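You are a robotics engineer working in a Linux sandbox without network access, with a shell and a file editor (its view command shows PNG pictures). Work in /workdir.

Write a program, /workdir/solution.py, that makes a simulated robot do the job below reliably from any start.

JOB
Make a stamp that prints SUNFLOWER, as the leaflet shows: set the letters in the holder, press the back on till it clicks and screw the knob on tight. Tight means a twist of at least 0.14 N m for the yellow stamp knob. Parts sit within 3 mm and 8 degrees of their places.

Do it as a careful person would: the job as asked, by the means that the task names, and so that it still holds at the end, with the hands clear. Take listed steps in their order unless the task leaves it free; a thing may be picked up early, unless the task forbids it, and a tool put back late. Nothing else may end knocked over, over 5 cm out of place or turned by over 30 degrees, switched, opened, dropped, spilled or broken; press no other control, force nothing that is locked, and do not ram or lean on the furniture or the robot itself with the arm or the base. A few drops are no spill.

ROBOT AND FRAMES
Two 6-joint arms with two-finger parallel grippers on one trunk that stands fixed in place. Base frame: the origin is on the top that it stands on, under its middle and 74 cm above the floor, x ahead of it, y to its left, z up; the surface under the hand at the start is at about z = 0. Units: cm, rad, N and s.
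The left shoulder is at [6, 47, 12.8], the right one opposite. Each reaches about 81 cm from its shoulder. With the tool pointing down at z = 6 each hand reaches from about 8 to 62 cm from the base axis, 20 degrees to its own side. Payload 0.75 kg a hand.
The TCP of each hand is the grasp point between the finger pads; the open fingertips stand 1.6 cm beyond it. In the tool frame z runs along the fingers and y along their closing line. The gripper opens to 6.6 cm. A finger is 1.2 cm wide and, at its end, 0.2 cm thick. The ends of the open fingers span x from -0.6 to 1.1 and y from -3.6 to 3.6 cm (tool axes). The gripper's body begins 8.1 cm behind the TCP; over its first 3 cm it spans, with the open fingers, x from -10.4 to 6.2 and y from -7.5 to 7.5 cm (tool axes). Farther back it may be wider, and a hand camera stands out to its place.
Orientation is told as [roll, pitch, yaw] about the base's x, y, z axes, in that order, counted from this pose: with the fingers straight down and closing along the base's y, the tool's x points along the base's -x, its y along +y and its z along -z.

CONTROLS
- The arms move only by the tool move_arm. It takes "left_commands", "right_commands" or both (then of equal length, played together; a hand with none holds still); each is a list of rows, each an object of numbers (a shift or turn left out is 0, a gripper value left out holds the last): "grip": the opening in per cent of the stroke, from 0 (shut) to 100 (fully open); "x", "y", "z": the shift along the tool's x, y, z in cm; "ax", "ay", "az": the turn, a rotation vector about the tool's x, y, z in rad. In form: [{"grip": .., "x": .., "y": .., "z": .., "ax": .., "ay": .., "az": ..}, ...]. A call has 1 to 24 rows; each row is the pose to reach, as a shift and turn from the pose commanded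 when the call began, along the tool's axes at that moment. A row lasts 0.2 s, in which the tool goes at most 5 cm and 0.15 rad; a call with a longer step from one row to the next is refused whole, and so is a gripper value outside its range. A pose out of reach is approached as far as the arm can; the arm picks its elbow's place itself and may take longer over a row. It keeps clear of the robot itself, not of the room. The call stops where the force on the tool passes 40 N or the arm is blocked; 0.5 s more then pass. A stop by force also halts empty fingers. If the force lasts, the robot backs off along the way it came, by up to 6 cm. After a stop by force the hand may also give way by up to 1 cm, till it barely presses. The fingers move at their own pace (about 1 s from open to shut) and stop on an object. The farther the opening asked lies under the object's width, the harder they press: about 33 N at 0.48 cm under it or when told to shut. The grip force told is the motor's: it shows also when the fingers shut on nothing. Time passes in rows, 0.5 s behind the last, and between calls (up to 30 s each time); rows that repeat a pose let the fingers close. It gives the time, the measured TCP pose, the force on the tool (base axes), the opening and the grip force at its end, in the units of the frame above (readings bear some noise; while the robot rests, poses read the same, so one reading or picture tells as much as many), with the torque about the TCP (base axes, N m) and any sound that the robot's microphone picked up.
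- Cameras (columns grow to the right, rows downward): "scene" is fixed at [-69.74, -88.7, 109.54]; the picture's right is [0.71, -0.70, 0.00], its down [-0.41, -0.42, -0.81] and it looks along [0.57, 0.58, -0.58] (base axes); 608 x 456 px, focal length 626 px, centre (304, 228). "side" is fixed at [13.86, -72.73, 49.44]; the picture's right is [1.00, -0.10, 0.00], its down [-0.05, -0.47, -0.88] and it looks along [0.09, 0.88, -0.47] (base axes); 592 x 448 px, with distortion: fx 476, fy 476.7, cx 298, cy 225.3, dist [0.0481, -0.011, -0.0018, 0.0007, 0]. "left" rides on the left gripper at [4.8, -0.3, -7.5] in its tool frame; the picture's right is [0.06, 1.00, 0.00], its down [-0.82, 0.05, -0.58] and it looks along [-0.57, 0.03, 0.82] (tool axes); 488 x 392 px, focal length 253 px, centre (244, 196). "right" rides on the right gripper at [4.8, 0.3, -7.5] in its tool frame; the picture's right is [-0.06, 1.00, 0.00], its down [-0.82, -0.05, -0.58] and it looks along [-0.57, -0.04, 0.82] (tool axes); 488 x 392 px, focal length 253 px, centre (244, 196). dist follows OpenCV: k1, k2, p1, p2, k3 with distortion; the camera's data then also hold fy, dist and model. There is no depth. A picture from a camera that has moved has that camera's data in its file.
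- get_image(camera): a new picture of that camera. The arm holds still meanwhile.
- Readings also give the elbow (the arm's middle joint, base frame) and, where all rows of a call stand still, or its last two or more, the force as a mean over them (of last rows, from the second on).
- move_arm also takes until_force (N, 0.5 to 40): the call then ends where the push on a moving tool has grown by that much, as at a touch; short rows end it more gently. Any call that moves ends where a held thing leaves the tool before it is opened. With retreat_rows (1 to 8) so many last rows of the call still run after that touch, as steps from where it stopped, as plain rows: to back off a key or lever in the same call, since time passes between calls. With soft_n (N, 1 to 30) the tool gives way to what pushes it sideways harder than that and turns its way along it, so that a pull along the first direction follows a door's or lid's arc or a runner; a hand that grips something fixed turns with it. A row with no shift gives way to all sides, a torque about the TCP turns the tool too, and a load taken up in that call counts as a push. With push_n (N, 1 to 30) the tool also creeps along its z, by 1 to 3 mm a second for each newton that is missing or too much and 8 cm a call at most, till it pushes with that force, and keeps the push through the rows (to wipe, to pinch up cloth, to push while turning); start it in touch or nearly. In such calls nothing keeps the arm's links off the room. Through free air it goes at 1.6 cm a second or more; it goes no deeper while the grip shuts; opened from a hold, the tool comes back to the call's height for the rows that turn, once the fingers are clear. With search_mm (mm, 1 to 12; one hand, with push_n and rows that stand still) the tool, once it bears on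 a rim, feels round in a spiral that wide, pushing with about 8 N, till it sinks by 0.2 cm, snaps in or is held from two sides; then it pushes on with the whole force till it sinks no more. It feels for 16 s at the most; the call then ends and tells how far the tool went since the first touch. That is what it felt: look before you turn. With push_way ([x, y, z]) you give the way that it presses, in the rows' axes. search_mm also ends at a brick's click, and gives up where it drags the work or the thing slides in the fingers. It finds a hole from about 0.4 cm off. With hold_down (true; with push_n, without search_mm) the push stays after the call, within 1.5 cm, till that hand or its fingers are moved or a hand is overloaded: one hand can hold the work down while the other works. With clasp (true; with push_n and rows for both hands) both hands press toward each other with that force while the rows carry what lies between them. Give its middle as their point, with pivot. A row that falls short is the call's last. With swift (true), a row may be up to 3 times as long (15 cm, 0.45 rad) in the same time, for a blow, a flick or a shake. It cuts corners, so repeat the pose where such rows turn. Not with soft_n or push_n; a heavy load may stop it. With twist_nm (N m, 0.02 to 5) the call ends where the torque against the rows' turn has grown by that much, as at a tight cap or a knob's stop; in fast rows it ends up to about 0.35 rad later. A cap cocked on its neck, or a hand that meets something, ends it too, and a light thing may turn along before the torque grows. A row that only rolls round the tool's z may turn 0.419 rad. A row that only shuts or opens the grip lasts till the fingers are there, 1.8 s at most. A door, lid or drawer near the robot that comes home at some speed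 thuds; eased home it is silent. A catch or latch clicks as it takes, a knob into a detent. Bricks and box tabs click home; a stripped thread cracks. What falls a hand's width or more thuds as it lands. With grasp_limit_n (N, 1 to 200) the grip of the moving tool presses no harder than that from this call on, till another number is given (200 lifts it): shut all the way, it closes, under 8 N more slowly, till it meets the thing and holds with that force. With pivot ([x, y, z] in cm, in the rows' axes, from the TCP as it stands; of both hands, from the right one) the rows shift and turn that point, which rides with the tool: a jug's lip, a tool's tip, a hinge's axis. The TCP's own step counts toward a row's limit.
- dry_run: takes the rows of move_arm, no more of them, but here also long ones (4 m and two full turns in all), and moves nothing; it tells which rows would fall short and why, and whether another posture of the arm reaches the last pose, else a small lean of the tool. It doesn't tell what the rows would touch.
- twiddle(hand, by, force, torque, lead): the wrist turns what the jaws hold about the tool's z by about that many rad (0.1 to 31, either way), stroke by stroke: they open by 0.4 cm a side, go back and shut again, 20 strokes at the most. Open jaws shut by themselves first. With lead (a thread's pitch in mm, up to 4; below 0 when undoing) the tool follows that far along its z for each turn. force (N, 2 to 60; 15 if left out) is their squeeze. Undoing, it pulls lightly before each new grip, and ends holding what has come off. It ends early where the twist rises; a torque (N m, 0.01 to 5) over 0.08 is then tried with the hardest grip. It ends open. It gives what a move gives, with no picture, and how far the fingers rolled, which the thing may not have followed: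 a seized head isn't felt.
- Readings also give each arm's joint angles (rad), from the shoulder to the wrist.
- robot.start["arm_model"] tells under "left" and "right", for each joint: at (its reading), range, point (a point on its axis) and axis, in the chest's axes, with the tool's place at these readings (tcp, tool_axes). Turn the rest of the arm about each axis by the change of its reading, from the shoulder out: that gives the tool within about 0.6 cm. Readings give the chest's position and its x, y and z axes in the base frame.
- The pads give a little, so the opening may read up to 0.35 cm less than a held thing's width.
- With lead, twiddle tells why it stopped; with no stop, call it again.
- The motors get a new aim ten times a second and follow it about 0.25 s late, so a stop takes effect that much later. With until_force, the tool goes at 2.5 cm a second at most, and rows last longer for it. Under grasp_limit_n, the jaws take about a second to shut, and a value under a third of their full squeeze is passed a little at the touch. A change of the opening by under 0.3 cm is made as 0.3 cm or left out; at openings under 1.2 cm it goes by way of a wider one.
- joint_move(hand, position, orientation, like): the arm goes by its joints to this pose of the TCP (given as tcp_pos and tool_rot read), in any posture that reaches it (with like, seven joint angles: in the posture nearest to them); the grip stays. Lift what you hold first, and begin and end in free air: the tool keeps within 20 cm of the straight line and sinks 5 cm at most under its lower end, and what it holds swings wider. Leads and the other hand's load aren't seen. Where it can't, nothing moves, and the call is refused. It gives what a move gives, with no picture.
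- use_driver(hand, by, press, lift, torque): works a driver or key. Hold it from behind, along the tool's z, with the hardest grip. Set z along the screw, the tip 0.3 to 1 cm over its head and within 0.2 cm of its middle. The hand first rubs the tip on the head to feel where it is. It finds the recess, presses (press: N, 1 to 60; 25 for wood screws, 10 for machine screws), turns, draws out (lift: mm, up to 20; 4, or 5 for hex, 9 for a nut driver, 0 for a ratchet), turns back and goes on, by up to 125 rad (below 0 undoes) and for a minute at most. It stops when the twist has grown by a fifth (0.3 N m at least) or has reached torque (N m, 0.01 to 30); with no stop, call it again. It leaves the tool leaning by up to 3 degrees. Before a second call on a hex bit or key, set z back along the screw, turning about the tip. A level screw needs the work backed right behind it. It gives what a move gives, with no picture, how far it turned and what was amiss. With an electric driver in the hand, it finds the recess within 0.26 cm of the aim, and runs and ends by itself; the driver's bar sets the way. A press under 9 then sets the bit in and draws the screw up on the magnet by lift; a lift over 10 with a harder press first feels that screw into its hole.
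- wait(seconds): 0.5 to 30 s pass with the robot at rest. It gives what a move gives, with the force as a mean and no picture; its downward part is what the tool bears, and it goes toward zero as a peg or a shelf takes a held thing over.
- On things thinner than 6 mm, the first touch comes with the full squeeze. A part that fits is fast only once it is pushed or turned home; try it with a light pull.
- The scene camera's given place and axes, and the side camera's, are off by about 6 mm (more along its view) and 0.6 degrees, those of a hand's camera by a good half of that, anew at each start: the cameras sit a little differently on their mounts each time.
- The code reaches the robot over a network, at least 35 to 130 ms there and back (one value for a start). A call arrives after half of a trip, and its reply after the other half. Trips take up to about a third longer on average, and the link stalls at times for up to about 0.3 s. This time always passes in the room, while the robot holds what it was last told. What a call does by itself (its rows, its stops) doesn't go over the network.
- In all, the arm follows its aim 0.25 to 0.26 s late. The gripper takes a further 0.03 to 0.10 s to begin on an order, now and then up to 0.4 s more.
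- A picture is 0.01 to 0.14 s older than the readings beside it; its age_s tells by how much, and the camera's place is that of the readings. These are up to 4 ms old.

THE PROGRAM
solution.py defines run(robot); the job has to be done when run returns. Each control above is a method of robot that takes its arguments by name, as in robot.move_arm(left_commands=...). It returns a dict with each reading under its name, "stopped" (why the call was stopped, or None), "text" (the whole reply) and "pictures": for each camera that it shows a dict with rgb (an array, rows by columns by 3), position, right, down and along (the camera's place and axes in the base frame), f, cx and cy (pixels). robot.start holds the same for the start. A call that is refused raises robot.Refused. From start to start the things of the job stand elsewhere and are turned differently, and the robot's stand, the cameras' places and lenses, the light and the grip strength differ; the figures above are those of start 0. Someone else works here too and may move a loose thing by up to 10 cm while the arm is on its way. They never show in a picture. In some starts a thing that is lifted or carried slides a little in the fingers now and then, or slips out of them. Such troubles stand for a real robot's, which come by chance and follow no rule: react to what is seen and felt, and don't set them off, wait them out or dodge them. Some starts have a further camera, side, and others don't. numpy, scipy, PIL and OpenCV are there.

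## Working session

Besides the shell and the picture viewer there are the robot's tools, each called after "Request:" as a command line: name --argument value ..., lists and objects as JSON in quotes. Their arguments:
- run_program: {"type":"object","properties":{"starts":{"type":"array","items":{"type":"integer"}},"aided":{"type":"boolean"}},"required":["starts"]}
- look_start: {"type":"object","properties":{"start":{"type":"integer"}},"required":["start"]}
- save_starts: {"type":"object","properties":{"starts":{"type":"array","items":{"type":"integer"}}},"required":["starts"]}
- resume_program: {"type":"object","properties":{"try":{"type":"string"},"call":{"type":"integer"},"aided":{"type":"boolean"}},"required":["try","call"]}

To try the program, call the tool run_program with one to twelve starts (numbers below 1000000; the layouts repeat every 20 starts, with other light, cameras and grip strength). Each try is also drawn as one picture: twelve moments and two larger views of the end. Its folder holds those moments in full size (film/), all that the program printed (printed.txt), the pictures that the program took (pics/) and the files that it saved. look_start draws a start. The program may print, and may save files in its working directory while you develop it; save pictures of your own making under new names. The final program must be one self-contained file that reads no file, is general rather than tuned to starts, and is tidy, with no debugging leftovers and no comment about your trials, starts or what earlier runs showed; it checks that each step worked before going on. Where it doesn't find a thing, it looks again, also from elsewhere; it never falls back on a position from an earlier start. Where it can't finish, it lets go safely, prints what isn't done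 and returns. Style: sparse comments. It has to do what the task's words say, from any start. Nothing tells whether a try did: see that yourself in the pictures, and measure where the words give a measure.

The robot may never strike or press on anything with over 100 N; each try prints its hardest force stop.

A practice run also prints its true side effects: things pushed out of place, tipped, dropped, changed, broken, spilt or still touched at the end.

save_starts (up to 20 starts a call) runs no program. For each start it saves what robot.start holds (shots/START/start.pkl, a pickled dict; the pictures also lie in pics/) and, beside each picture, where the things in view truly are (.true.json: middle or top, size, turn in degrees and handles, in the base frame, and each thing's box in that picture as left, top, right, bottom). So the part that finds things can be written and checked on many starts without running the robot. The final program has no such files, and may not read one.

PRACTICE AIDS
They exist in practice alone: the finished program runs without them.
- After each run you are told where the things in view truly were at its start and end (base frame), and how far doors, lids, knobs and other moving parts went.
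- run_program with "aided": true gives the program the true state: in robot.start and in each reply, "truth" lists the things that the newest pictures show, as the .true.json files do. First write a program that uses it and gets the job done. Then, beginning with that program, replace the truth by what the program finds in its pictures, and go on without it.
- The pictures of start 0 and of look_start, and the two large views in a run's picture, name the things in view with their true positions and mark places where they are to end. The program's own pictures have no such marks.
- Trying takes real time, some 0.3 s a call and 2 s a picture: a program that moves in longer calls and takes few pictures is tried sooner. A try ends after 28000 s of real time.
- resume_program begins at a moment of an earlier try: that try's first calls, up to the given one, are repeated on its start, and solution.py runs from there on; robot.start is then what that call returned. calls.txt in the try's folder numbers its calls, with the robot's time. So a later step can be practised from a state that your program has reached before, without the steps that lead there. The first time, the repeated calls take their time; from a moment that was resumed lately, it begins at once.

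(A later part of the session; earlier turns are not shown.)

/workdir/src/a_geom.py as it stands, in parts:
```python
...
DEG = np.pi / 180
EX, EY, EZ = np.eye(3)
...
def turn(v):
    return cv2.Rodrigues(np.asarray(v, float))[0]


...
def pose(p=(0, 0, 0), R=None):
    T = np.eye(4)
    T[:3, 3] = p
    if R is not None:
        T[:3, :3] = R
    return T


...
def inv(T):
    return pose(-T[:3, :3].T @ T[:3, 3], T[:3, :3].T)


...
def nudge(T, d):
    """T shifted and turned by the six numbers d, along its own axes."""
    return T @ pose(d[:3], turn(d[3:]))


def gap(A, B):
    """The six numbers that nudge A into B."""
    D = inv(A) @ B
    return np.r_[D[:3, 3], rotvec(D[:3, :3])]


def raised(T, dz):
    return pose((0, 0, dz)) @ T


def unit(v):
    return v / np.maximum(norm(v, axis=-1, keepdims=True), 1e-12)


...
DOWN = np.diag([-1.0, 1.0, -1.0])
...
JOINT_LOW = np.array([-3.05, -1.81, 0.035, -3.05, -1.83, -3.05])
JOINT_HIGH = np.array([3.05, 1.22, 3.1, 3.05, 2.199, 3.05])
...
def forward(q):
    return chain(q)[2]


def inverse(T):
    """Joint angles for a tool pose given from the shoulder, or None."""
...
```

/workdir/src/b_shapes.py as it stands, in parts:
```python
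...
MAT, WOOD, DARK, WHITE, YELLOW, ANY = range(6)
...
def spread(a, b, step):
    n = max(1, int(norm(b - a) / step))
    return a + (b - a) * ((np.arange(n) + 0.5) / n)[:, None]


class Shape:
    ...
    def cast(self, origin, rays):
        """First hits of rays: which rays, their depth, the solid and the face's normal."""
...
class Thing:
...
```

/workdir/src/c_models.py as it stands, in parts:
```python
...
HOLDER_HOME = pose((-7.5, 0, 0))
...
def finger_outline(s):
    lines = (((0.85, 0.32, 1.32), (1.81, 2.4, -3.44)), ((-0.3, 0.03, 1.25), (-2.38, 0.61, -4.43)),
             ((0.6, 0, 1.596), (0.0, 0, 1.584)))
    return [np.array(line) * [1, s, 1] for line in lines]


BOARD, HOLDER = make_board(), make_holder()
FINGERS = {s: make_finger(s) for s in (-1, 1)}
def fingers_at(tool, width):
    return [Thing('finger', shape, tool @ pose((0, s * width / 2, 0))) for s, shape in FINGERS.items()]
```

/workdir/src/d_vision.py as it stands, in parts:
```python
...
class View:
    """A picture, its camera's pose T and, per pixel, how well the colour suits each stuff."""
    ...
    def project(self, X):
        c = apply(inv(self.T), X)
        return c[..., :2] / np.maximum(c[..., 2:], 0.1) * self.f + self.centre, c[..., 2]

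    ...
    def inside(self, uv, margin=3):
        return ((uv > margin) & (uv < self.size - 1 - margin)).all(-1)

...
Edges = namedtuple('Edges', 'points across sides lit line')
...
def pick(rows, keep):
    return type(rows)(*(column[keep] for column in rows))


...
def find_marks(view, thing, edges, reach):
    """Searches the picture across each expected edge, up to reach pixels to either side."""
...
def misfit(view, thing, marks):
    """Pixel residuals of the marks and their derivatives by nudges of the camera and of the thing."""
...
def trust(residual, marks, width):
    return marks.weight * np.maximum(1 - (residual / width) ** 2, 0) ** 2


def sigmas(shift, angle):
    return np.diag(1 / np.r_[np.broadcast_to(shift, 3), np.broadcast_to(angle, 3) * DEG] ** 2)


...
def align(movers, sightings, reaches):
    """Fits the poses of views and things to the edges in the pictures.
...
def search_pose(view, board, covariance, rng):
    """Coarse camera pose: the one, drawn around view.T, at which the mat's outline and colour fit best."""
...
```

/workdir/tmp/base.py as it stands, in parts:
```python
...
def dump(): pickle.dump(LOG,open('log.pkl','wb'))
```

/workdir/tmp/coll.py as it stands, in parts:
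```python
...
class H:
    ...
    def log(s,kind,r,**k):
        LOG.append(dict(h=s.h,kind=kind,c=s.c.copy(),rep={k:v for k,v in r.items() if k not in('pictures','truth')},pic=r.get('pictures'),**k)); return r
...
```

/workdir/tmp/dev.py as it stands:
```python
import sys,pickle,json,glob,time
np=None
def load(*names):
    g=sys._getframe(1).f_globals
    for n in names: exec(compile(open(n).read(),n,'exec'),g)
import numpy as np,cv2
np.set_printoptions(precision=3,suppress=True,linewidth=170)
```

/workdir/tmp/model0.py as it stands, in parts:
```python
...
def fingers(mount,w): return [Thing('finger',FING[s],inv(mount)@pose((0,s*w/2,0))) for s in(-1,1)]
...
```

```bash
cd /workdir; cat > src/e_arm.py <<'EOF'


# -------------------------------------------------------------------- arms

STROKE = 6.6
JOINT_STEP = np.array([0.07, 0.06, 0.09, 0.12, 0.12, 0.13])


def fit_mount(view, width):
    """The camera's pose in the tool's frame, from the outlines of the fingers."""
    points, runs = [], []
    for s in FINGERS:
        for a, b in finger_outline(s):
            p = spread(a, b, 0.2) + (0, s * width / 2, 0)
            points.append(p)
            runs.append(p + 0.01 * (b - a))
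    points, runs = np.vstack(points), np.vstack(runs)
    prior, info, hand = view.T, sigmas(0.3, 0.35), Thing('hand', None, np.eye(4))
    for reach in (14, 9, 5, 3, 2):
        uv = view.project(points)[0]
        across = unit(view.project(runs)[0] - uv)[:, ::-1] * [1, -1]
        inward = view.cast(uv + 1.5 * across, fingers_at(np.eye(4), width))[1] >= 0
        across[inward] *= -1
        n = len(uv)
        edges = Edges(points, across, np.tile((DARK, ANY), (n, 1)), np.ones(n), np.zeros(n, bool))
        marks = find_marks(view, hand, pick(edges, view.inside(uv, 6)), reach)
        for band in np.geomspace(1.5 * reach, 0.5 * reach, 5):
            residual, J, _ = misfit(view, hand, marks)
            w = trust(residual, marks, band)
            view.T = nudge(view.T, np.linalg.solve(J.T * w @ J + info, info @ gap(view.T, prior) - J.T @ (w * residual)))
    return view.T


class Arm:
    """One arm. Poses are true ones in the board's frame; the readings' errors are learnt from pictures."""

    def __init__(self, robot, side, base):
        self.robot, self.side = robot, side
        self.sign = 1 if side == 'left' else -1
        self.shoulder = pose((6, 47 * self.sign, 12.8))
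        self.stand = base @ self.shoulder
        self.errors = np.zeros(9)
        self.doubt = np.diag(np.r_[[0.025] * 3, [0.05] * 3, 1.5, 1.5, 0.3] ** 2)
        self.rest = np.zeros(6)
        self.read(robot.start)
        self.aim = self.shoulder @ forward(self.q)
        self.goal, self.way, self.bias = self.q, np.zeros(6), np.zeros(6)
        self.load = None
        view = View(robot.start['pictures'][side])
        view.T = inv(self.aim) @ view.told
        self.mount = fit_mount(view, self.width)

    def read(self, reply):
        turned = Rotation.from_euler('xyz', reply[self.side + '_tool_rot']).as_matrix() @ DOWN
        q = inverse(inv(self.shoulder) @ pose(reply[self.side + '_tcp_pos'], turned))
        self.q = self.q if q is None else q
        self.width, self.reply = reply[self.side + '_width'], reply

    def modelled(self, q, errors):
        return pose(errors[6:]) @ self.stand @ forward(q + errors[:6])

    def tool(self, q=None):
        return nudge(self.modelled(self.q if q is None else q, self.errors), self.rest)

    def joints(self, T, margin=0.06):
        """The readings at which the tool is at T, or None if it is out of easy reach."""
        q = inverse(inv(self.stand) @ pose(-self.errors[6:]) @ T @ inv(nudge(np.eye(4), self.rest)))
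        if q is None:
            return None
        q -= self.errors[:6]
        easy = (q > JOINT_LOW + margin).all() and (q < JOINT_HIGH - margin).all()
        return q if easy and q[2] > 0.4 + margin and q[4] > 0.2 else None

    def learn(self, camera, predicted, J, covariance):
        gain = self.doubt @ J.T @ np.linalg.inv(covariance)
        self.errors = self.errors + gain @ gap(predicted, camera)
        self.doubt = self.doubt - gain @ J @ self.doubt
        self.rest = gap(self.modelled(self.q, self.errors), camera @ inv(self.mount))

    def expected_camera(self):
        """The camera's pose, its derivative by the errors and its covariance."""
        T = self.modelled(self.q, self.errors) @ self.mount
        J = np.array([gap(T, self.modelled(self.q, self.errors + 1e-5 * e) @ self.mount) for e in np.eye(9)]).T / 1e-5
        return T, J, J @ self.doubt @ J.T + np.linalg.inv(sigmas(0.12, 0.3))

    def lag(self, q, way):
        """How far the joints stay off their aim after moving in the given directions."""
        far = norm(forward(q)[:2, 3]) - 45
        sag = np.array([0, 22 + 0.62 * far, 6.5, 0.2, -0.5, 0.5])
        friction = np.array([3.3, 19 + 0.35 * far, 8.6, 3.5, 4.5, 4])
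        return (sag - way * friction) / 1000

    def send(self, aims, grip=None, **options):
        """Moves through poses given as the robot reads them."""
        poses, last = [], self.aim
        for T in aims:
            d = gap(last, T)
            n = int(max(norm(d[:3]) / 4.8, norm(d[3:]) / 0.145)) + 1
            poses += [nudge(last, d * (i + 1) / n) for i in range(n)]
            last = T
        for i in range(0, len(poses), 24):
            rows = [dict(zip(('x', 'y', 'z', 'ax', 'ay', 'az'), gap(self.aim, T).tolist())) for T in poses[i:i + 24]]
            if grip is not None:
                rows[0]['grip'] = float(np.clip(100 * grip / STROKE, 0, 100))
            self.read(self.robot.move_arm(**{self.side + '_commands': rows}, **options))
            self.aim = poses[i + len(rows) - 1]
            if self.reply['stopped']:
                return False
        return True

    def follow(self, path, grip=None, hold=0):
        """Moves through joint readings, leading each joint by its friction."""
        aims, last = [], self.goal
        for q in path:
            way = np.where(abs(q - last) > 4e-4, np.sign(q - last), self.way)
            if not aims and (way != self.way)[1:3].any():
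                aims.append(last + self.bias - self.lag(last, way))
            aims.append(q + self.bias - self.lag(q, way))
            self.way, last = way, np.where(abs(q - last) > 4e-4, q, last)
        self.goal = path[-1]
        return self.send([self.shoulder @ forward(q) for q in aims + aims[-1:] * hold], grip)

    def swing(self, q, grip=None):
        n = int(np.max(abs(q - self.goal) / JOINT_STEP)) + 1
        self.bias = np.zeros(6)
        return self.follow([self.goal + (q - self.goal) * t for t in eased(n)], grip)


def eased(n):
    """Fractions of a way in about n steps, the first and last ones shorter."""
    steps = np.r_[0.5, np.ones(n - 1), 0.5, 0.25] if n > 1 else np.array([2.0, 1.0])
    return np.cumsum(steps) / steps.sum()
EOF
cat > tmp/build.py <<'EOF'
import sys
names=sys.argv[1:]
open('/workdir/solution.py','w').write(''.join(open('/workdir/'+n).read() for n in names))
EOF
cat > tmp/tm.py <<'EOF'
from dev import *
load('src/a_geom.py','src/b_shapes.py','src/c_models.py','src/d_vision.py','src/e_arm.py')
class R: pass
ims=[]
for s in range(20):
    r=R(); r.start=pickle.load(open(f'shots/{s}/start.pkl','rb')); o=[]
    for h in('left','right'):
        t=time.time(); a=Arm(r,h,np.eye(4)); v=View(r.start['pictures'][h]); o+=list(gap(inv(a.aim)@v.told,a.mount)*[1,1,1,57,57,57])
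        v.T=a.mount; im=r.start['pictures'][h]['rgb'][...,::-1].copy()
        for sg in(-1,1):
            for l in finger_outline(sg):
                p=v.project(l+(0,sg*a.width/2,0))[0]; cv2.line(im,tuple((p[0]*16).astype(int).tolist()),tuple((p[1]*16).astype(int).tolist()),(0,0,255),1,cv2.LINE_AA,4)
        ims.append(im[150:])
    print(s,np.round(o,2),round(time.time()-t,2))
cv2.imwrite('tmp/a.png',np.vstack([np.hstack(ims[i:i+3]) for i in range(0,9,3)]))
EOF
python tmp/tm.py
```

```text
0 [ 0.18 -0.05 -0.51  0.01  0.22 -0.18  0.3  -0.34  0.05  0.24  0.12 -0.19] 0.03
1 [-0.23  0.34 -0.09  0.13 -0.03  0.18 -0.12  0.19 -0.4   0.11 -0.19  0.17] 0.03
2 [-0.11 -0.05 -0.41 -0.01  0.23  0.04  0.33 -0.13 -0.19  0.02  0.07 -0.07] 0.03
3 [-0.28  0.12  0.15 -0.01  0.19 -0.02 -0.02  0.29 -0.56 -0.16  0.16  0.02] 0.03
4 [ 0.22 -0.1   0.11 -0.22  0.33 -0.08  0.05 -0.1   0.46 -0.12 -0.17  0.11] 0.03
5 [-0.3  -0.02 -0.51 -0.19  0.12 -0.1  -0.11 -0.18 -0.08  0.   -0.3  -0.1 ] 0.03
6 [-0.02 -0.05  0.3   0.07  0.17 -0.13  0.43  0.03  0.18 -0.03  0.22  0.15] 0.03
7 [-0.06 -0.07  0.67 -0.25  0.06 -0.24 -0.11  0.15 -0.36 -0.03 -0.05 -0.06] 0.03
8 [-0.15 -0.02 -0.38  0.05 -0.01  0.02 -0.15 -0.24  0.76 -0.12 -0.03 -0.11] 0.03
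9 [ 0.13 -0.51  0.84 -0.16  0.32 -0.65  0.18 -0.24  0.34  0.15 -0.12  0.08] 0.03
10 [ 0.36  0.3  -0.26 -0.07 -0.05  0.21  0.12 -0.04 -0.02 -0.06 -0.14 -0.15] 0.03
11 [-0.2  -0.15  0.17  0.04  0.06  0.14  0.03 -0.55  0.48  0.2   0.01 -0.14] 0.03
12 [ 0.19  0.3   0.29 -0.11  0.11  0.08 -0.03  0.1   1.06 -0.11  0.02  0.01] 0.03
13 [-0.14  0.05  0.7  -0.15 -0.13 -0.11  0.22 -0.31  0.38  0.    0.04 -0.36] 0.03
14 [-0.06 -0.11  0.48  0.33 -0.02  0.09 -0.15 -0.01  0.6  -0.04 -0.08 -0.14] 0.03
15 [ 0.36  0.34 -0.08  0.25  0.23  0.09 -0.18 -0.17 -0.04  0.1  -0.07 -0.52] 0.03
16 [ 0.23 -0.48  0.81  0.06  0.01 -0.07 -0.03  0.22 -0.04 -0.05 -0.33 -0.13] 0.03
17 [-0.05 -0.   -0.37  0.23  0.07 -0.09  0.09 -0.03 -0.24 -0.18 -0.15 -0.04] 0.03
18 [-0.13  0.26 -0.08 -0.05  0.11 -0.13 -0.06  0.    0.17  0.26 -0.19  0.35] 0.03
19 [ 0.17  0.18 -0.35 -0.19  0.07  0.05 -0.45  0.23 -0.11 -0.19 -0.21  0.16] 0.03
```

View /workdir/tmp/a.png

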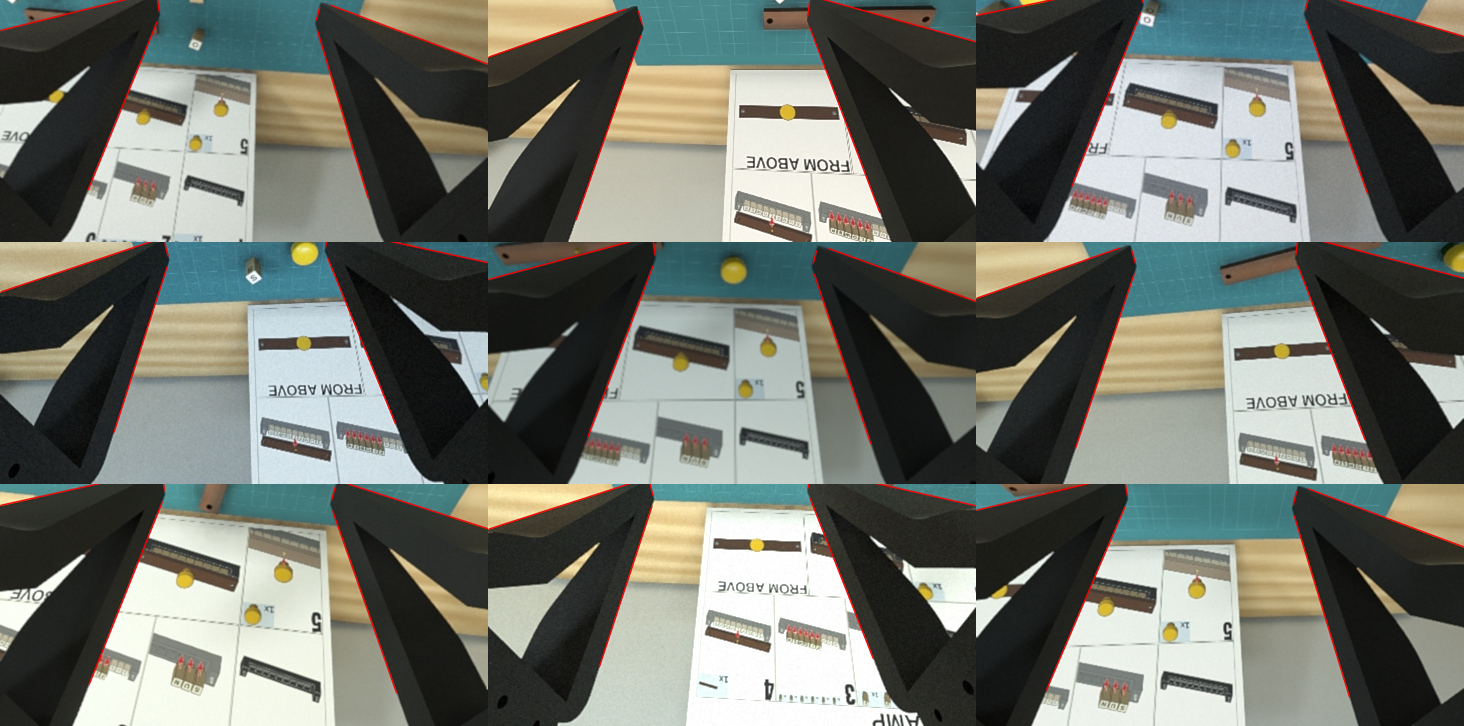

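```bash
cd /workdir; cat > tmp/lab.py <<'EOF'


import pickle,time,sys
LOG=[]; OUT=open('log.txt','w')
def say(*a): print(*[np.round(x,3).tolist() if isinstance(x,(np.ndarray,float)) else x for x in a],file=OUT,flush=True)
def truth(reply): return {t['name']:t for t in reply.get('truth',[])} if not isinstance(reply.get('truth'),dict) else {t['name']:t for t in reply['truth']['things']}
class Lab:
    def __init__(s,robot):
        s.r=robot; s.tr=truth(robot.start); s.B=np.r_[s.tr['stamp board']['centre'][:2],0]
        s.board=Thing('board',BOARD,np.eye(4)); s.holder=Thing('holder',HOLDER,HOLDER_HOME); s.rng=np.random.default_rng(0)
        s.arms={h:Arm(robot,h,pose(-s.B)) for h in('left','right')}
    def where(s,n):
        t=s.tr[n]; return np.array(t['centre'])-s.B,(t['yaw']+90)*DEG
    def look(s,a,tag=''):
        rep=s.r.get_image(camera=a.side); s.tr.update(truth(rep)); v=View(rep['pictures'][a.side]); v.fingers=fingers_at(inv(a.mount),a.width)
        T,J,C=a.expected_camera(); v.T=T; before=a.tool()
        if np.trace(C[:3,:3])>.3: v.T=search_pose(v,s.board,C,s.rng)
        sc=[s.board,s.holder]
        H,sh=align([(v,T,np.linalg.inv(C))],[(v,t,sc) for t in sc],(8,5,3,2))
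        ok=sh[0,0]>.35 and sh[0,1]>80
        if ok: a.learn(v.T,T,J,C)
        say('look',a.side,tag,ok,sh.ravel(),'moved',gap(before,a.tool()),'rest',a.rest)
        LOG.append(dict(side=a.side,tag=tag,pic=rep['pictures'][a.side],T=v.T,ok=ok,w=a.width,mount=a.mount,q=a.q,tool=a.tool(),truth=dict(s.tr),B=s.B))
        return v
    def go(s,a,T,grip=None):
        q=a.joints(T)
        if q is None: say('unreachable',T[:3,3]); return False
        ok=a.swing(q,grip); say('go',ok,(a.q-q)*1000,a.tool()[:3,3]-T[:3,3]); return True
    def line(s,a,T,step=1.,grip=None,hold=0):
        A=a.tool(a.goal); d=gap(A,T); n=int(max(norm(d[:3])/step,norm(d[3:])/.1))+1
        ok=a.follow([a.joints(nudge(A,d*t),0) for t in eased(n)],grip,hold); say('line',ok,(a.q-a.goal)*1000,a.tool()[:3,3]-T[:3,3]); return ok
    def save(s): pickle.dump(LOG,open('log.pkl','wb'))
def toolat(p,yaw,tilt=0): return pose(p,turn(yaw*EZ)@DOWN@turn(tilt*EY))
EOF
cat > tmp/x1.py <<'EOF'
def run(robot):
    L=Lab(robot); l,r=L.arms['left'],L.arms['right']
    for a in(l,r): L.go(a,toolat((22-L.B[0],a.sign*38,24),0))
    def around(a,name,views,z):
        p,_=L.where(name)
        for yaw,tilt,back in views:
            T=toolat((p[0],p[1],z),yaw*DEG,tilt*DEG); T=pose(turn(yaw*DEG*EZ)@[-back,0,0])@T
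            if a.joints(T) is None or a.joints(raised(T,4)) is None: say('skip',name,yaw); continue
            L.go(a,raised(T,4)); L.line(a,T,2); L.look(a,name); L.line(a,raised(T,4),2)
    for a in(l,r):
        for p,yaw in(((-14,20),0),((-10,8),-50),((-6,12),40)):
            L.go(a,toolat((p[0],p[1]*a.sign,20),yaw*DEG*a.sign)); L.look(a,'survey')
        if a is l:
            around(a,'stamp back',[(0,0,2),(-60,0,2),(-130,-20,3),(-90,-25,4),(-40,-25,4)],8)
            around(a,'letter n peg',[(0,0,0),(-70,0,0),(-140,0,0),(70,0,0),(-90,-25,3)],6.5)
            around(a,'letter u peg',[(0,0,0),(-70,0,0),(-140,0,0)],6.5)
            around(a,'letter e peg',[(0,0,0),(-70,-25,3),(-140,-25,3),(70,0,0)],8)
            for n in 'fad': around(a,f'letter {n} peg',[(0,0,0),(-90,0,0)],8)
        else:
            around(a,'yellow stamp knob',[(0,0,0),(60,-25,3),(120,-25,4),(90,-30,6)],7.5)
            for n in 'wyrlos': around(a,f'letter {n} peg',[(0,0,0),(90,-15,1)],8.5)
            P=toolat((0,-30+0,6),0); P[:2,3]=(-14,-12)
            L.go(a,raised(P,6),0); L.line(a,P); L.look(a,'press')
            for z in (3.5,3,2.5,2,1.5,1,.5,0,-.5,0.5,1.5,2.5,3.5):
                P[2,3]=z; L.line(a,P,hold=2); say('press',z,a.reply['right_ft_force'],a.reply['right_ft_torque'],a.reply['stopped'],a.tool()[:3,3]); L.look(a,'press')
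                LOG[-1].update(aim=a.aim,rep={k:v for k,v in a.reply.items() if k!='truth'})
            L.line(a,raised(P,10),3)
        L.go(a,toolat((22-L.B[0],a.sign*38,24),0))
    L.save()
EOF
python tmp/build.py src/a_geom.py src/b_shapes.py src/c_models.py src/d_vision.py src/e_arm.py tmp/lab.py tmp/x1.py; python - <<'EOF'
import sys; sys.path.insert(0,'/workdir/tmp')
from dev import *
load('/workdir/src/a_geom.py')
for t in(-.4,.4): print(t,(DOWN@turn(t*EY))[:,2], (DOWN@turn(t*EY))@[4.8,0,-7.5])
EOF
```

```text
-0.4 [ 0.389  0.    -0.921] [-7.342  0.     5.039]
0.4 [-0.389  0.    -0.921] [-1.5    0.     8.777]
```

Request:
run_program --starts '[14]' --aided true

```text
start 14: the program ran to its end; ended at 350 s after 202 calls; force stops 1, the hardest at 45 N; side effects: none; picture: runs/004_start14/film.png
truly, at the start (base frame, cm): letter o peg middle [38.1, -3.5, 3.1], turned 6.0 degrees; letter f peg middle [34.4, 32.2, 3.1], turned 135.0 degrees; letter s peg middle [44.7, -3.0, 3.1], turned -11.0 degrees; letter w peg middle [36.6, -28.4, 3.1], turned 82.0 degrees; letter e peg middle [26.2, 16.0, 3.1], turned -170.0 degrees; letter r peg middle [23.1, -3.1, 3.1], turned -115.0 degrees; letter n peg middle [17.1, 9.6, 0.8], turned -128.0 degrees; letter l peg middle [18.2, -3.6, 2.2], turned -163.0 degrees; letter u peg middle [14.7, 4.1, 0.8], turned -124.0 degrees; stamp back middle [43.4, 9.8, 2.0], turned 40.0 degrees; yellow stamp knob middle [36.0, -14.1, 2.7], turned -137.0 degrees; letter y peg middle [33.5, -18.5, 3.3], turned -90.0 degrees; letter a peg middle [33.5, 24.5, 3.3], turned -90.0 degrees; letter holder middle [29.0, 3.0, 4.1], turned -90.0 degrees; letter d peg middle [26.5, 29.0, 3.3], turned -90.0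 degrees; stamp board middle [36.5, 3.0, 1.4], turned -90.0 degrees
truly, at the end (base frame, cm): letter o peg middle [38.1, -3.5, 3.1], turned 6.0 degrees; letter f peg middle [34.4, 32.2, 3.1], turned 135.0 degrees; letter s peg middle [44.7, -3.0, 3.1], turned -11.0 degrees; letter w peg middle [36.6, -28.4, 3.1], turned 82.0 degrees; letter e peg middle [26.2, 16.0, 3.1], turned -170.0 degrees; letter r peg middle [23.1, -3.1, 3.1], turned -115.0 degrees; letter n peg middle [17.1, 9.6, 0.8], turned -128.0 degrees; letter l peg middle [18.2, -3.6, 2.2], turned -163.0 degrees; letter u peg middle [14.7, 4.1, 0.8], turned -124.0 degrees; stamp back middle [43.4, 9.8, 2.0], turned 40.0 degrees; yellow stamp knob middle [36.0, -14.1, 2.7], turned -137.0 degrees; letter d peg middle [26.5, 29.0, 3.3], turned -90.0 degrees; letter a peg middle [33.5, 24.5, 3.3], turned -90.0 degrees; letter y peg middle [33.5, -18.5, 3.3], turned -90.0 degrees; letter holder middle [29.0, 3.0, 4.1], turned -90.0 degrees
```

```bash
cd /workdir; grep -n "look" runs/004_start14/log.txt | cut -c1-200 | head -24; grep -A2 "press " runs/004_start14/log.txt | grep -v look | cut -c1-200; grep -c . runs/004_start14/log.txt; grep "^line\|^go" runs/004_start14/log.txt | head -40 | cut -c1-150
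```

```text
4:look left survey True [0.771, 781.0, 0.593, 70.0] moved [-0.385, 0.088, -0.025, -0.026, -0.019, 0.074] rest [0.01, -0.006, 0.007, 0.0, -0.001, 0.001]
6:look left survey True [0.799, 751.0, 0.682, 146.0] moved [0.1, 0.087, -0.022, 0.001, 0.0, -0.001] rest [0.059, 0.026, -0.005, 0.0, -0.0, 0.0]
8:look left survey True [0.824, 712.0, 0.533, 32.0] moved [-0.028, -0.034, 0.002, 0.003, -0.002, 0.001] rest [0.016, -0.004, 0.001, 0.002, -0.001, 0.001]
11:look left stamp back True [0.75, 393.0, 0.0, 0.0] moved [0.041, 0.042, 0.052, -0.002, 0.0, 0.0] rest [0.036, 0.011, 0.009, 0.0, -0.001, 0.001]
15:look left stamp back True [0.762, 503.0, 0.0, 0.0] moved [0.02, -0.005, -0.021, -0.002, 0.003, -0.002] rest [0.04, 0.003, -0.006, -0.001, 0.002, -0.001]
19:look left stamp back True [0.682, 478.0, 0.795, 70.0] moved [0.026, 0.014, 0.033, 0.005, 0.002, 0.0] rest [0.058, 0.015, 0.014, 0.003, 0.003, -0.0]
23:look left stamp back True [0.616, 443.0, 0.875, 28.0] moved [0.017, -0.01, 0.014, -0.002, 0.0, 0.002] rest [0.06, 0.007, 0.026, 0.001, 0.003, 0.001]
27:look left stamp back True [0.672, 354.0, 0.0, 0.0] moved [-0.021, -0.024, -0.02, 0.001, -0.0, 0.0] rest [0.029, -0.016, 0.008, 0.002, 0.002, 0.001]
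31:look left letter n peg True [0.643, 413.0, 0.892, 166.0] moved [0.068, -0.061, -0.149, 0.004, 0.003, 0.001] rest [0.073, -0.069, -0.12, 0.005, 0.005, 0.002]
35:look left letter n peg True [0.786, 531.0, 0.794, 104.0] moved [-0.114, 0.024, 0.056, -0.003, 0.0, -0.002] rest [-0.022, -0.038, -0.057, 0.002, 0.004, -0.0]
39:look left letter n peg True [0.972, 172.0, 0.0, 0.0] moved [0.084, 0.051, -0.03, -0.001, -0.0, 0.001] rest [0.054, 0.011, -0.077, 0.001, 0.003, 0.0]
43:look left letter n peg True [0.784, 513.0, 1.0, 36.0] moved [0.04, -0.024, 0.028, 0.003, 0.002, 0.001] rest [0.081, -0.015, -0.042, 0.004, 0.005, 0.001]
47:look left letter n peg True [0.734, 307.0, 0.779, 60.0] moved [-0.024, -0.049, 0.027, 0.0, -0.003, 0.001] rest [0.049, -0.06, -0.013, 0.004, 0.002, 0.002]
51:look left letter u peg True [0.621, 424.0, 0.862, 193.0] moved [-0.002, -0.009, -0.085, 0.001, 0.003, -0.003] rest [0.041, -0.063, -0.089, 0.004, 0.004, -0.001]
55:look left letter u peg True [0.781, 436.0, 0.886, 93.0] moved [0.001, 0.087, 0.002, -0.002, -0.003, 0.002] rest [0.038, 0.02, -0.081, 0.002, 0.001, 0.001]
59:look left letter u peg True [0.757, 153.0, 0.0, 0.0] moved [0.088, 0.095, 0.203, -0.003, 0.002, -0.001] rest [0.112, 0.098, 0.115, -0.002, 0.002, 0.0]
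63:look left letter e peg True [0.699, 584.0, 0.572, 163.0] moved [-0.09, -0.121, -0.058, 0.003, -0.001, -0.001] rest [0.02, -0.021, 0.055, 0.002, 0.001, -0.0]
67:look left letter e peg True [0.646, 490.0, 0.954, 83.0] moved [0.088, 0.022, 0.021, 0.003, 0.001, 0.003] rest [0.106, 0.001, 0.066, 0.004, 0.002, 0.003]
71:look left letter e peg True [0.819, 465.0, 0.803, 139.0] moved [0.015, 0.006, -0.032, 0.001, 0.0, -0.004] rest [0.107, 0.006, 0.034, 0.004, 0.002, -0.001]
75:look left letter e peg True [0.77, 616.0, 0.686, 70.0] moved [-0.05, -0.052, -0.014, -0.001, -0.001, 0.0] rest [0.055, -0.043, 0.019, 0.003, 0.001, -0.0]
79:look left letter f peg True [0.846, 449.0, 0.0, 0.0] moved [0.033, -0.025, 0.025, -0.006, 0.001, -0.0] rest [0.069, -0.056, 0.04, -0.003, 0.002, -0.001]
83:look left letter f peg True [0.65, 740.0, 0.806, 83.0] moved [-0.021, 0.028, 0.015, 0.004, 0.003, 0.001] rest [0.045, -0.025, 0.054, 0.002, 0.005, 0.001]
87:look left letter a peg True [0.803, 507.0, 0.0, 0.0] moved [-0.013, 0.018, 0.013, -0.001, -0.005, -0.001] rest [0.029, -0.006, 0.064, 0.0, -0.001, 0.0]
91:look left letter a peg True [0.685, 799.0, 0.791, 110.0] moved [0.028, 0.013, -0.034, 0.001, 0.004, 0.001] rest [0.054, 0.006, 0.029, 0.002, 0.004, 0.001]
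line True [2.314, -16.544, -4.31, -10.243, -0.346, 6.753] [0.196, 0.248, 0.802]
press 3.5 [0.2, 0.2, 1.9] [-0.08, 0.03, -0.01] None [-13.804, -11.752, 4.302]
line True [-0.012, -16.954, -0.759, -9.479, -2.089, 5.997] [0.24, 0.144, 0.726]
press 3 [0.6, -0.8, 0.9] [0.0, -0.01, 0.02] None [-13.76, -11.856, 3.726]
line True [-0.515, -15.925, -2.885, -9.537, -0.62, 4.497] [0.278, 0.177, 0.737]
press 2.5 [0.1, 0.9, 1.6] [-0.09, 0.06, -0.03] None [-13.722, -11.823, 3.237]
line True [-0.409, -17.53, -0.326, -9.402, -4.048, 2.034] [0.27, 0.181, 0.74]
press 2 [0.8, 2.2, 1.9] [-0.08, 0.04, 0.01] None [-13.73, -11.819, 2.74]
line True [-1.596, -22.766, -4.27, -7.868, 5.319, 2.029] [0.3, 0.189, 1.055]
press 1.5 [0.6, -1.7, 15.6] [-0.15, 0.15, 0.05] None [-13.7, -11.811, 2.555]
line True [-3.174, -34.898, -3.906, -3.141, 11.783, -3.095] [0.288, 0.192, 1.549]
press 1 [-2.6, -5.9, 21.5] [-0.24, 0.25, 0.07] None [-13.712, -11.808, 2.549]
line True [-0.844, -45.189, -7.45, -9.424, 24.597, -0.066] [0.293, 0.19, 2.063]
press 0.5 [-5.8, -13.8, 32.2] [-0.36, 0.47, 0.06] None [-13.707, -11.81, 2.563]
line False [-0.254, -56.849, -9.182, -8.4, 35.347, 0.11] [0.253, 0.203, 2.588]
press 0 [-1.2, -1.3, 0.4] [0.07, -0.05, -0.01] stopped in row 3 (right hand): the force on the tool passed its limit at 45 N (the readings are from after the stop); the commanded pose is now the measu
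line True [-4.133, -65.556, -13.259, -9.617, 40.132, -3.451] [0.49, 0.288, 3.053]
press -0.5 [0.4, -1.1, 2.1] [-0.09, 0.06, 0.01] None [-13.51, -11.712, 2.553]
line True [-8.303, -63.997, -21.618, -3.846, 48.393, -6.547] [0.583, 0.294, 3.206]
press 0.5 [-0.8, 0.3, -3.2] [0.08, -0.09, 0.02] None [-13.417, -11.706, 3.706]
line True [-8.293, -61.436, -22.497, -3.432, 40.142, -12.233] [0.617, 0.382, 3.137]
press 1.5 [-0.8, 0.2, -2.1] [0.08, -0.02, 0.01] None [-13.383, -11.618, 4.637]
line True [-7.336, -63.673, -24.332, -1.567, 38.253, -8.149] [0.568, 0.446, 3.292]
press 2.5 [-0.4, 0.0, -2.9] [0.08, -0.02, -0.02] None [-13.432, -11.554, 5.792]
line True [-5.527, -66.564, -19.469, -1.584, 38.113, -9.691] [0.407, 0.275, 3.285]
press 3.5 [0.4, -1.0, -2.2] [0.1, -0.02, -0.01] None [-13.593, -11.725, 6.785]
line True [-0.228, -52.822, -35.792, -4.017, 44.542, -0.46] [0.046, -0.113, 3.243]
go True [-48.267, -34.423, -46.903, 18.6, 35.169, -50.64] [0.068, -0.687, 2.1]
212
go True [12.969, -17.012, 7.065, -15.596, -3.092, 11.232] [-0.26, 0.0, 0.08]
go True [-4.491, -19.944, 3.584, 9.873, -2.22, -1.768] [-0.26, -0.06, 0.29]
go True [-4.867, -19.894, 3.316, -0.773, -5.881, -4.67] [-0.19, 0.0, 0.48]
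go True [0.231, -13.057, -12.868, -1.091, 8.338, 4.838] [-0.009, -0.008, 0.924]
go True [1.119, -14.834, -1.28, -4.085, -3.699, 3.051] [-0.035, -0.014, 0.634]
go True [0.779, -14.013, -8.721, -7.427, -4.335, 2.078] [0.119, -0.282, 0.982]
line True [1.343, -12.149, -7.17, -6.039, 1.074, 7.688] [0.114, -0.192, 0.834]
line True [3.445, -14.413, -9.049, -5.876, 1.72, 7.77] [0.163, -0.084, 1.011]
go True [-0.47, -14.872, -6.408, 0.485, -1.089, -2.694] [0.114, -0.132, 0.947]
line True [-0.107, -12.95, -8.134, 2.47, 1.313, 1.656] [0.205, -0.141, 0.897]
line True [0.587, -16.808, -9.637, -4.674, 4.04, -0.744] [0.059, -0.146, 1.142]
go True [2.274, -13.82, -11.701, -5.885, 8.924, 0.928] [0.076, -0.045, 1.109]
line True [3.272, -17.276, -0.572, -6.981, 1.167, 9.852] [0.103, -0.022, 0.963]
line True [6.396, -20.299, -3.092, -1.749, 2.795, 4.782] [0.216, 0.214, 1.16]
go True [3.685, -13.872, -9.454, -8.946, 3.978, 4.824] [0.199, -0.103, 1.051]
line True [4.577, -15.461, -2.298, -8.536, 3.59, 10.946] [0.15, 0.0, 0.882]
line True [4.728, -17.259, -11.323, -4.884, 4.944, 5.92] [0.286, -0.025, 1.25]
go True [2.357, -21.121, -6.596, -3.98, 5.159, 3.401] [0.113, -0.025, 1.222]
line True [-1.557, -18.588, 0.544, 0.589, -3.734, -1.179] [0.039, -0.148, 0.918]
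line True [-1.82, -22.016, -9.387, -2.264, 8.63, 1.251] [-0.001, -0.161, 1.34]
go True [-1.235, -16.795, 2.121, 4.64, -2.684, -1.773] [0.043, -0.012, 0.595]
line True [-5.842, -12.804, -4.547, 4.017, 2.739, -8.036] [-0.102, -0.215, 0.621]
line True [-5.778, -18.108, -1.449, 9.314, -2.214, -8.832] [-0.016, -0.137, 0.749]
go True [-7.124, -20.072, 6.653, 15.602, -7.396, -6.698] [0.005, 0.014, 0.599]
line True [-4.889, -15.973, 0.201, 12.131, -4.298, -1.996] [0.068, -0.166, 0.621]
line True [-3.063, -11.76, -7.806, 7.393, 1.003, -1.627] [0.085, -0.231, 0.68]
go True [0.588, -8.299, -14.548, 3.864, 5.738, -11.233] [0.189, -0.308, 0.734]
line True [1.055, -15.644, 0.056, 5.469, -3.063, -3.265] [0.175, -0.11, 0.61]
line True [-4.739, -16.583, -1.688, 9.192, -5.16, -10.817] [0.038, -0.186, 0.697]
go True [1.605, -13.168, -8.638, 7.455, -1.333, 0.636] [0.282, -0.249, 0.759]
line True [2.268, -13.884, -4.932, 7.699, -0.54, -4.055] [0.289, -0.19, 0.674]
line True [-0.436, -12.648, -10.291, 8.716, 5.348, -0.136] [0.205, -0.185, 0.784]
go True [-0.613, -17.486, -1.131, 8.112, -5.803, -4.622] [0.153, -0.114, 0.689]
line True [7.101, -15.297, 1.506, -2.383, -2.999, 13.042] [0.279, -0.013, 0.529]
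line True [5.252, -18.882, -3.124, 1.747, -2.953, 3.289] [0.286, -0.105, 0.804]
go True [23.251, -74.627, 82.172, -21.579, -79.806, 246.059] [0.449, 0.769, 0.895]
line True [20.117, -118.538, 21.451, -16.037, 26.935, 241.926] [0.409, 0.817, 4.518]
line True [21.745, -121.647, 21.49, -27.459, 22.181, 254.468] [0.186, 1.085, 4.614]
go True [25.921, -120.175, 13.797, -30.843, 25.534, 260.072] [0.349, 0.981, 4.783]
line True [23.262, -113.561, 17.292, -21.126, 28.552, 251.217] [0.49, 0.749, 4.425]
```

```bash
cd /workdir; sed -n 1,3p runs/004_start14/calls.txt | cut -c1-300; sed -n 30,48p runs/004_start14/calls.txt | cut -c1-400; grep "press 0 " runs/004_start14/log.txt; grep -n "^go\|skip" runs/004_start14/log.txt | cut -c1-120|tail -42; python - <<'EOF'
import pickle,numpy as np
np.set_printoptions(precision=2,suppress=True,linewidth=170)
L=pickle.load(open('/workdir/runs/004_start14/log.pkl','rb'))
for i,e in enumerate(L): print(i,e['tag'],e['q']) if 6<i<18 else 0
EOF
```

```text
1 4.4 s move_arm
2 8.6 s move_arm
3 11.6 s move_arm
30 56.0 s move_arm
31 56.1 s get_image
32 57.9 s move_arm
33 60.9 s move_arm
34 62.6 s move_arm
35 62.7 s get_image
36 64.7 s move_arm
37 67.7 s move_arm
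38 69.4 s move_arm
39 69.5 s get_image
40 71.2 s move_arm
41 76.5 s move_arm
42 78.5 s move_arm
43 80.3 s move_arm
44 80.4 s get_image
45 82.3 s move_arm
46 87.7 s move_arm
47 88.8 s move_arm
48 90.4 s move_arm
press 0 [-1.2, -1.3, 0.4] [0.07, -0.05, -0.01] stopped in row 3 (right hand): the force on the tool passed its limit at 45 N (the readings are from after the stop); the commanded pose is now the measured one [-13.747, -11.797, 2.588]
21:go True [3.685, -13.872, -9.454, -8.946, 3.978, 4.824] [0.199, -0.103, 1.051]
25:go True [2.357, -21.121, -6.596, -3.98, 5.159, 3.401] [0.113, -0.025, 1.222]
29:go True [-1.235, -16.795, 2.121, 4.64, -2.684, -1.773] [0.043, -0.012, 0.595]
33:go True [-7.124, -20.072, 6.653, 15.602, -7.396, -6.698] [0.005, 0.014, 0.599]
37:go True [0.588, -8.299, -14.548, 3.864, 5.738, -11.233] [0.189, -0.308, 0.734]
41:go True [1.605, -13.168, -8.638, 7.455, -1.333, 0.636] [0.282, -0.249, 0.759]
45:go True [-0.613, -17.486, -1.131, 8.112, -5.803, -4.622] [0.153, -0.114, 0.689]
49:go True [23.251, -74.627, 82.172, -21.579, -79.806, 246.059] [0.449, 0.769, 0.895]
53:go True [25.921, -120.175, 13.797, -30.843, 25.534, 260.072] [0.349, 0.981, 4.783]
57:go True [24.626, -115.053, 16.012, -32.516, 30.539, 250.535] [0.225, 1.076, 4.49]
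61:go True [65.39, 29.159, -160.641, -57.36, 80.878, 294.321] [2.89, -1.636, 3.571]
65:go True [153.865, 76.29, -178.69, -241.662, 171.3, 464.014] [3.361, -1.511, 3.483]
69:go True [20.344, 117.351, -279.974, -13.671, 209.17, 167.091] [3.149, -2.312, 3.716]
73:go True [66.222, 26.902, -178.264, -62.919, 82.897, 296.96] [3.033, -2.031, 4.212]
77:go True [26.653, 179.265, -307.265, -83.874, 99.575, 263.059] [6.067, -3.815, 2.5]
81:go True [19.903, 187.653, -322.572, -79.839, 116.264, 251.837] [6.088, -4.025, 2.605]
85:go True [30.997, 122.794, -271.874, -64.996, 107.86, 259.889] [4.403, -3.6, 3.227]
89:go True [37.313, 122.857, -278.194, -77.155, 103.743, 265.453] [4.632, -3.749, 3.429]
93:go True [105.481, 130.302, -222.02, -77.243, 62.974, 353.358] [5.414, -2.13, 2.46]
97:go True [106.034, 131.352, -236.963, -75.792, 77.722, 339.67] [5.569, -2.171, 2.858]
101:go True [173.209, 273.637, -245.117, -86.887, -25.349, 384.642] [8.302, -0.384, 1.676]
102:go True [0.66, -16.45, -6.879, -0.453, 1.38, -1.404] [-0.01, 0.01, 0.77]
104:go True [-1.729, -21.111, -1.593, -0.379, 0.715, 2.014] [0.013, -0.171, 1.026]
106:go True [-2.118, -20.081, -2.227, 2.88, -1.785, -2.359] [-0.011, -0.085, 0.976]
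108:go True [0.281, -9.473, -14.266, 4.959, 5.568, 1.376] [0.115, 0.283, 0.841]
112:go True [-1.574, -19.895, -1.205, 9.537, -4.474, -10.27] [0.081, 0.132, 0.931]
116:go True [-3.005, -17.093, -1.885, 5.083, -0.402, -3.922] [0.121, 0.022, 0.828]
120:go True [-6.893, -12.79, -8.299, 10.415, 9.986, -17.353] [0.189, 0.026, 0.834]
124:go True [-3.236, -19.184, -4.808, 9.195, 2.058, -5.457] [0.056, 0.099, 0.832]
128:go True [-7.259, -14.242, -3.431, 13.139, 4.001, -8.813] [0.084, 0.011, 0.66]
132:go True [-1.123, -13.886, -8.083, -1.871, 3.773, -0.997] [0.165, 0.052, 0.788]
136:go True [-1.123, -17.132, -2.642, 6.085, 0.873, -2.334] [0.018, 0.093, 0.772]
140:go True [1.174, -15.358, -7.466, -6.48, 3.754, 4.37] [0.107, 0.073, 0.947]
144:go True [-0.374, -19.703, -3.35, -5.44, -1.184, 4.851] [0.146, 0.052, 1.02]
148:go True [0.554, -14.831, -8.009, -8.729, 4.638, 4.069] [0.171, 0.069, 0.906]
152:go True [1.499, -20.39, -0.172, -7.053, -2.906, 11.296] [0.067, 0.032, 0.91]
156:go True [1.03, -16.191, -9.532, -3.296, 4.617, 0.185] [0.056, 0.059, 1.165]
160:go True [-1.457, -14.456, -11.652, -0.699, 1.612, 2.634] [0.224, 0.122, 1.158]
164:skip letter s peg 0
165:go True [-1.612, -4.614, -31.293, 4.517, 18.066, 0.234] [0.156, 0.158, 1.273]
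169:go True [3.236, -16.191, -0.4, -7.405, -4.921, 8.051] [0.054, 0.105, 0.686]
212:go True [-48.267, -34.423, -46.903, 18.6, 35.169, -50.64] [0.068, -0.687, 2.1]
7 stamp back [-0.8   0.25  1.79  0.05  0.63 -0.23]
8 letter n peg [-1.28  0.21  1.84 -0.03  1.07 -1.36]
9 letter n peg [-1.28  0.21  1.85 -0.01  1.05 -0.13]
10 letter n peg [-1.27  0.21  1.85 -0.03  1.05  1.1 ]
11 letter n peg [-1.27  0.21  1.84 -0.02  1.06 -2.57]
12 letter n peg [-1.15 -0.07  2.29 -0.37  0.5   0.61]
13 letter u peg [-1.34  0.25  1.65 -0.05  1.17 -1.19]
14 letter u peg [-1.34  0.25  1.65 -0.05  1.16  0.04]
15 letter u peg [-1.34  0.24  1.65 -0.06  1.17  1.26]
16 letter e peg [-0.92  0.16  1.74 -0.08  1.18 -0.77]
17 letter e peg [-0.74 -0.1   2.16 -0.53  0.74  0.93]
```

```bash
cd /workdir; cat > tmp/ml.py <<'EOF'
import sys,pickle,numpy as np,cv2
run,out,sc,cols=sys.argv[1],sys.argv[2],float(sys.argv[3]),int(sys.argv[4])
L=pickle.load(open(f'/workdir/runs/{run}/log.pkl','rb')); ims=[]
for a in sys.argv[5:]:
    e=L[int(a)]; im=cv2.resize(e['pic']['rgb'][::-1,::-1,::-1],None,fx=sc,fy=sc,interpolation=cv2.INTER_CUBIC if sc>1 else cv2.INTER_AREA).copy()
    cv2.putText(im,a+' '+e['tag'],(5,15),0,.5,(0,0,255),1); ims.append(im)
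while len(ims)%cols: ims.append(ims[0]*0)
cv2.imwrite(out,np.vstack([np.hstack(ims[i:i+cols]) for i in range(0,len(ims),cols)]))
EOF
python tmp/ml.py 004_start14 tmp/a.png 1 4 0 3 5 6 8 9 10 12 29 30 31 32
```

```text
(no output)
```

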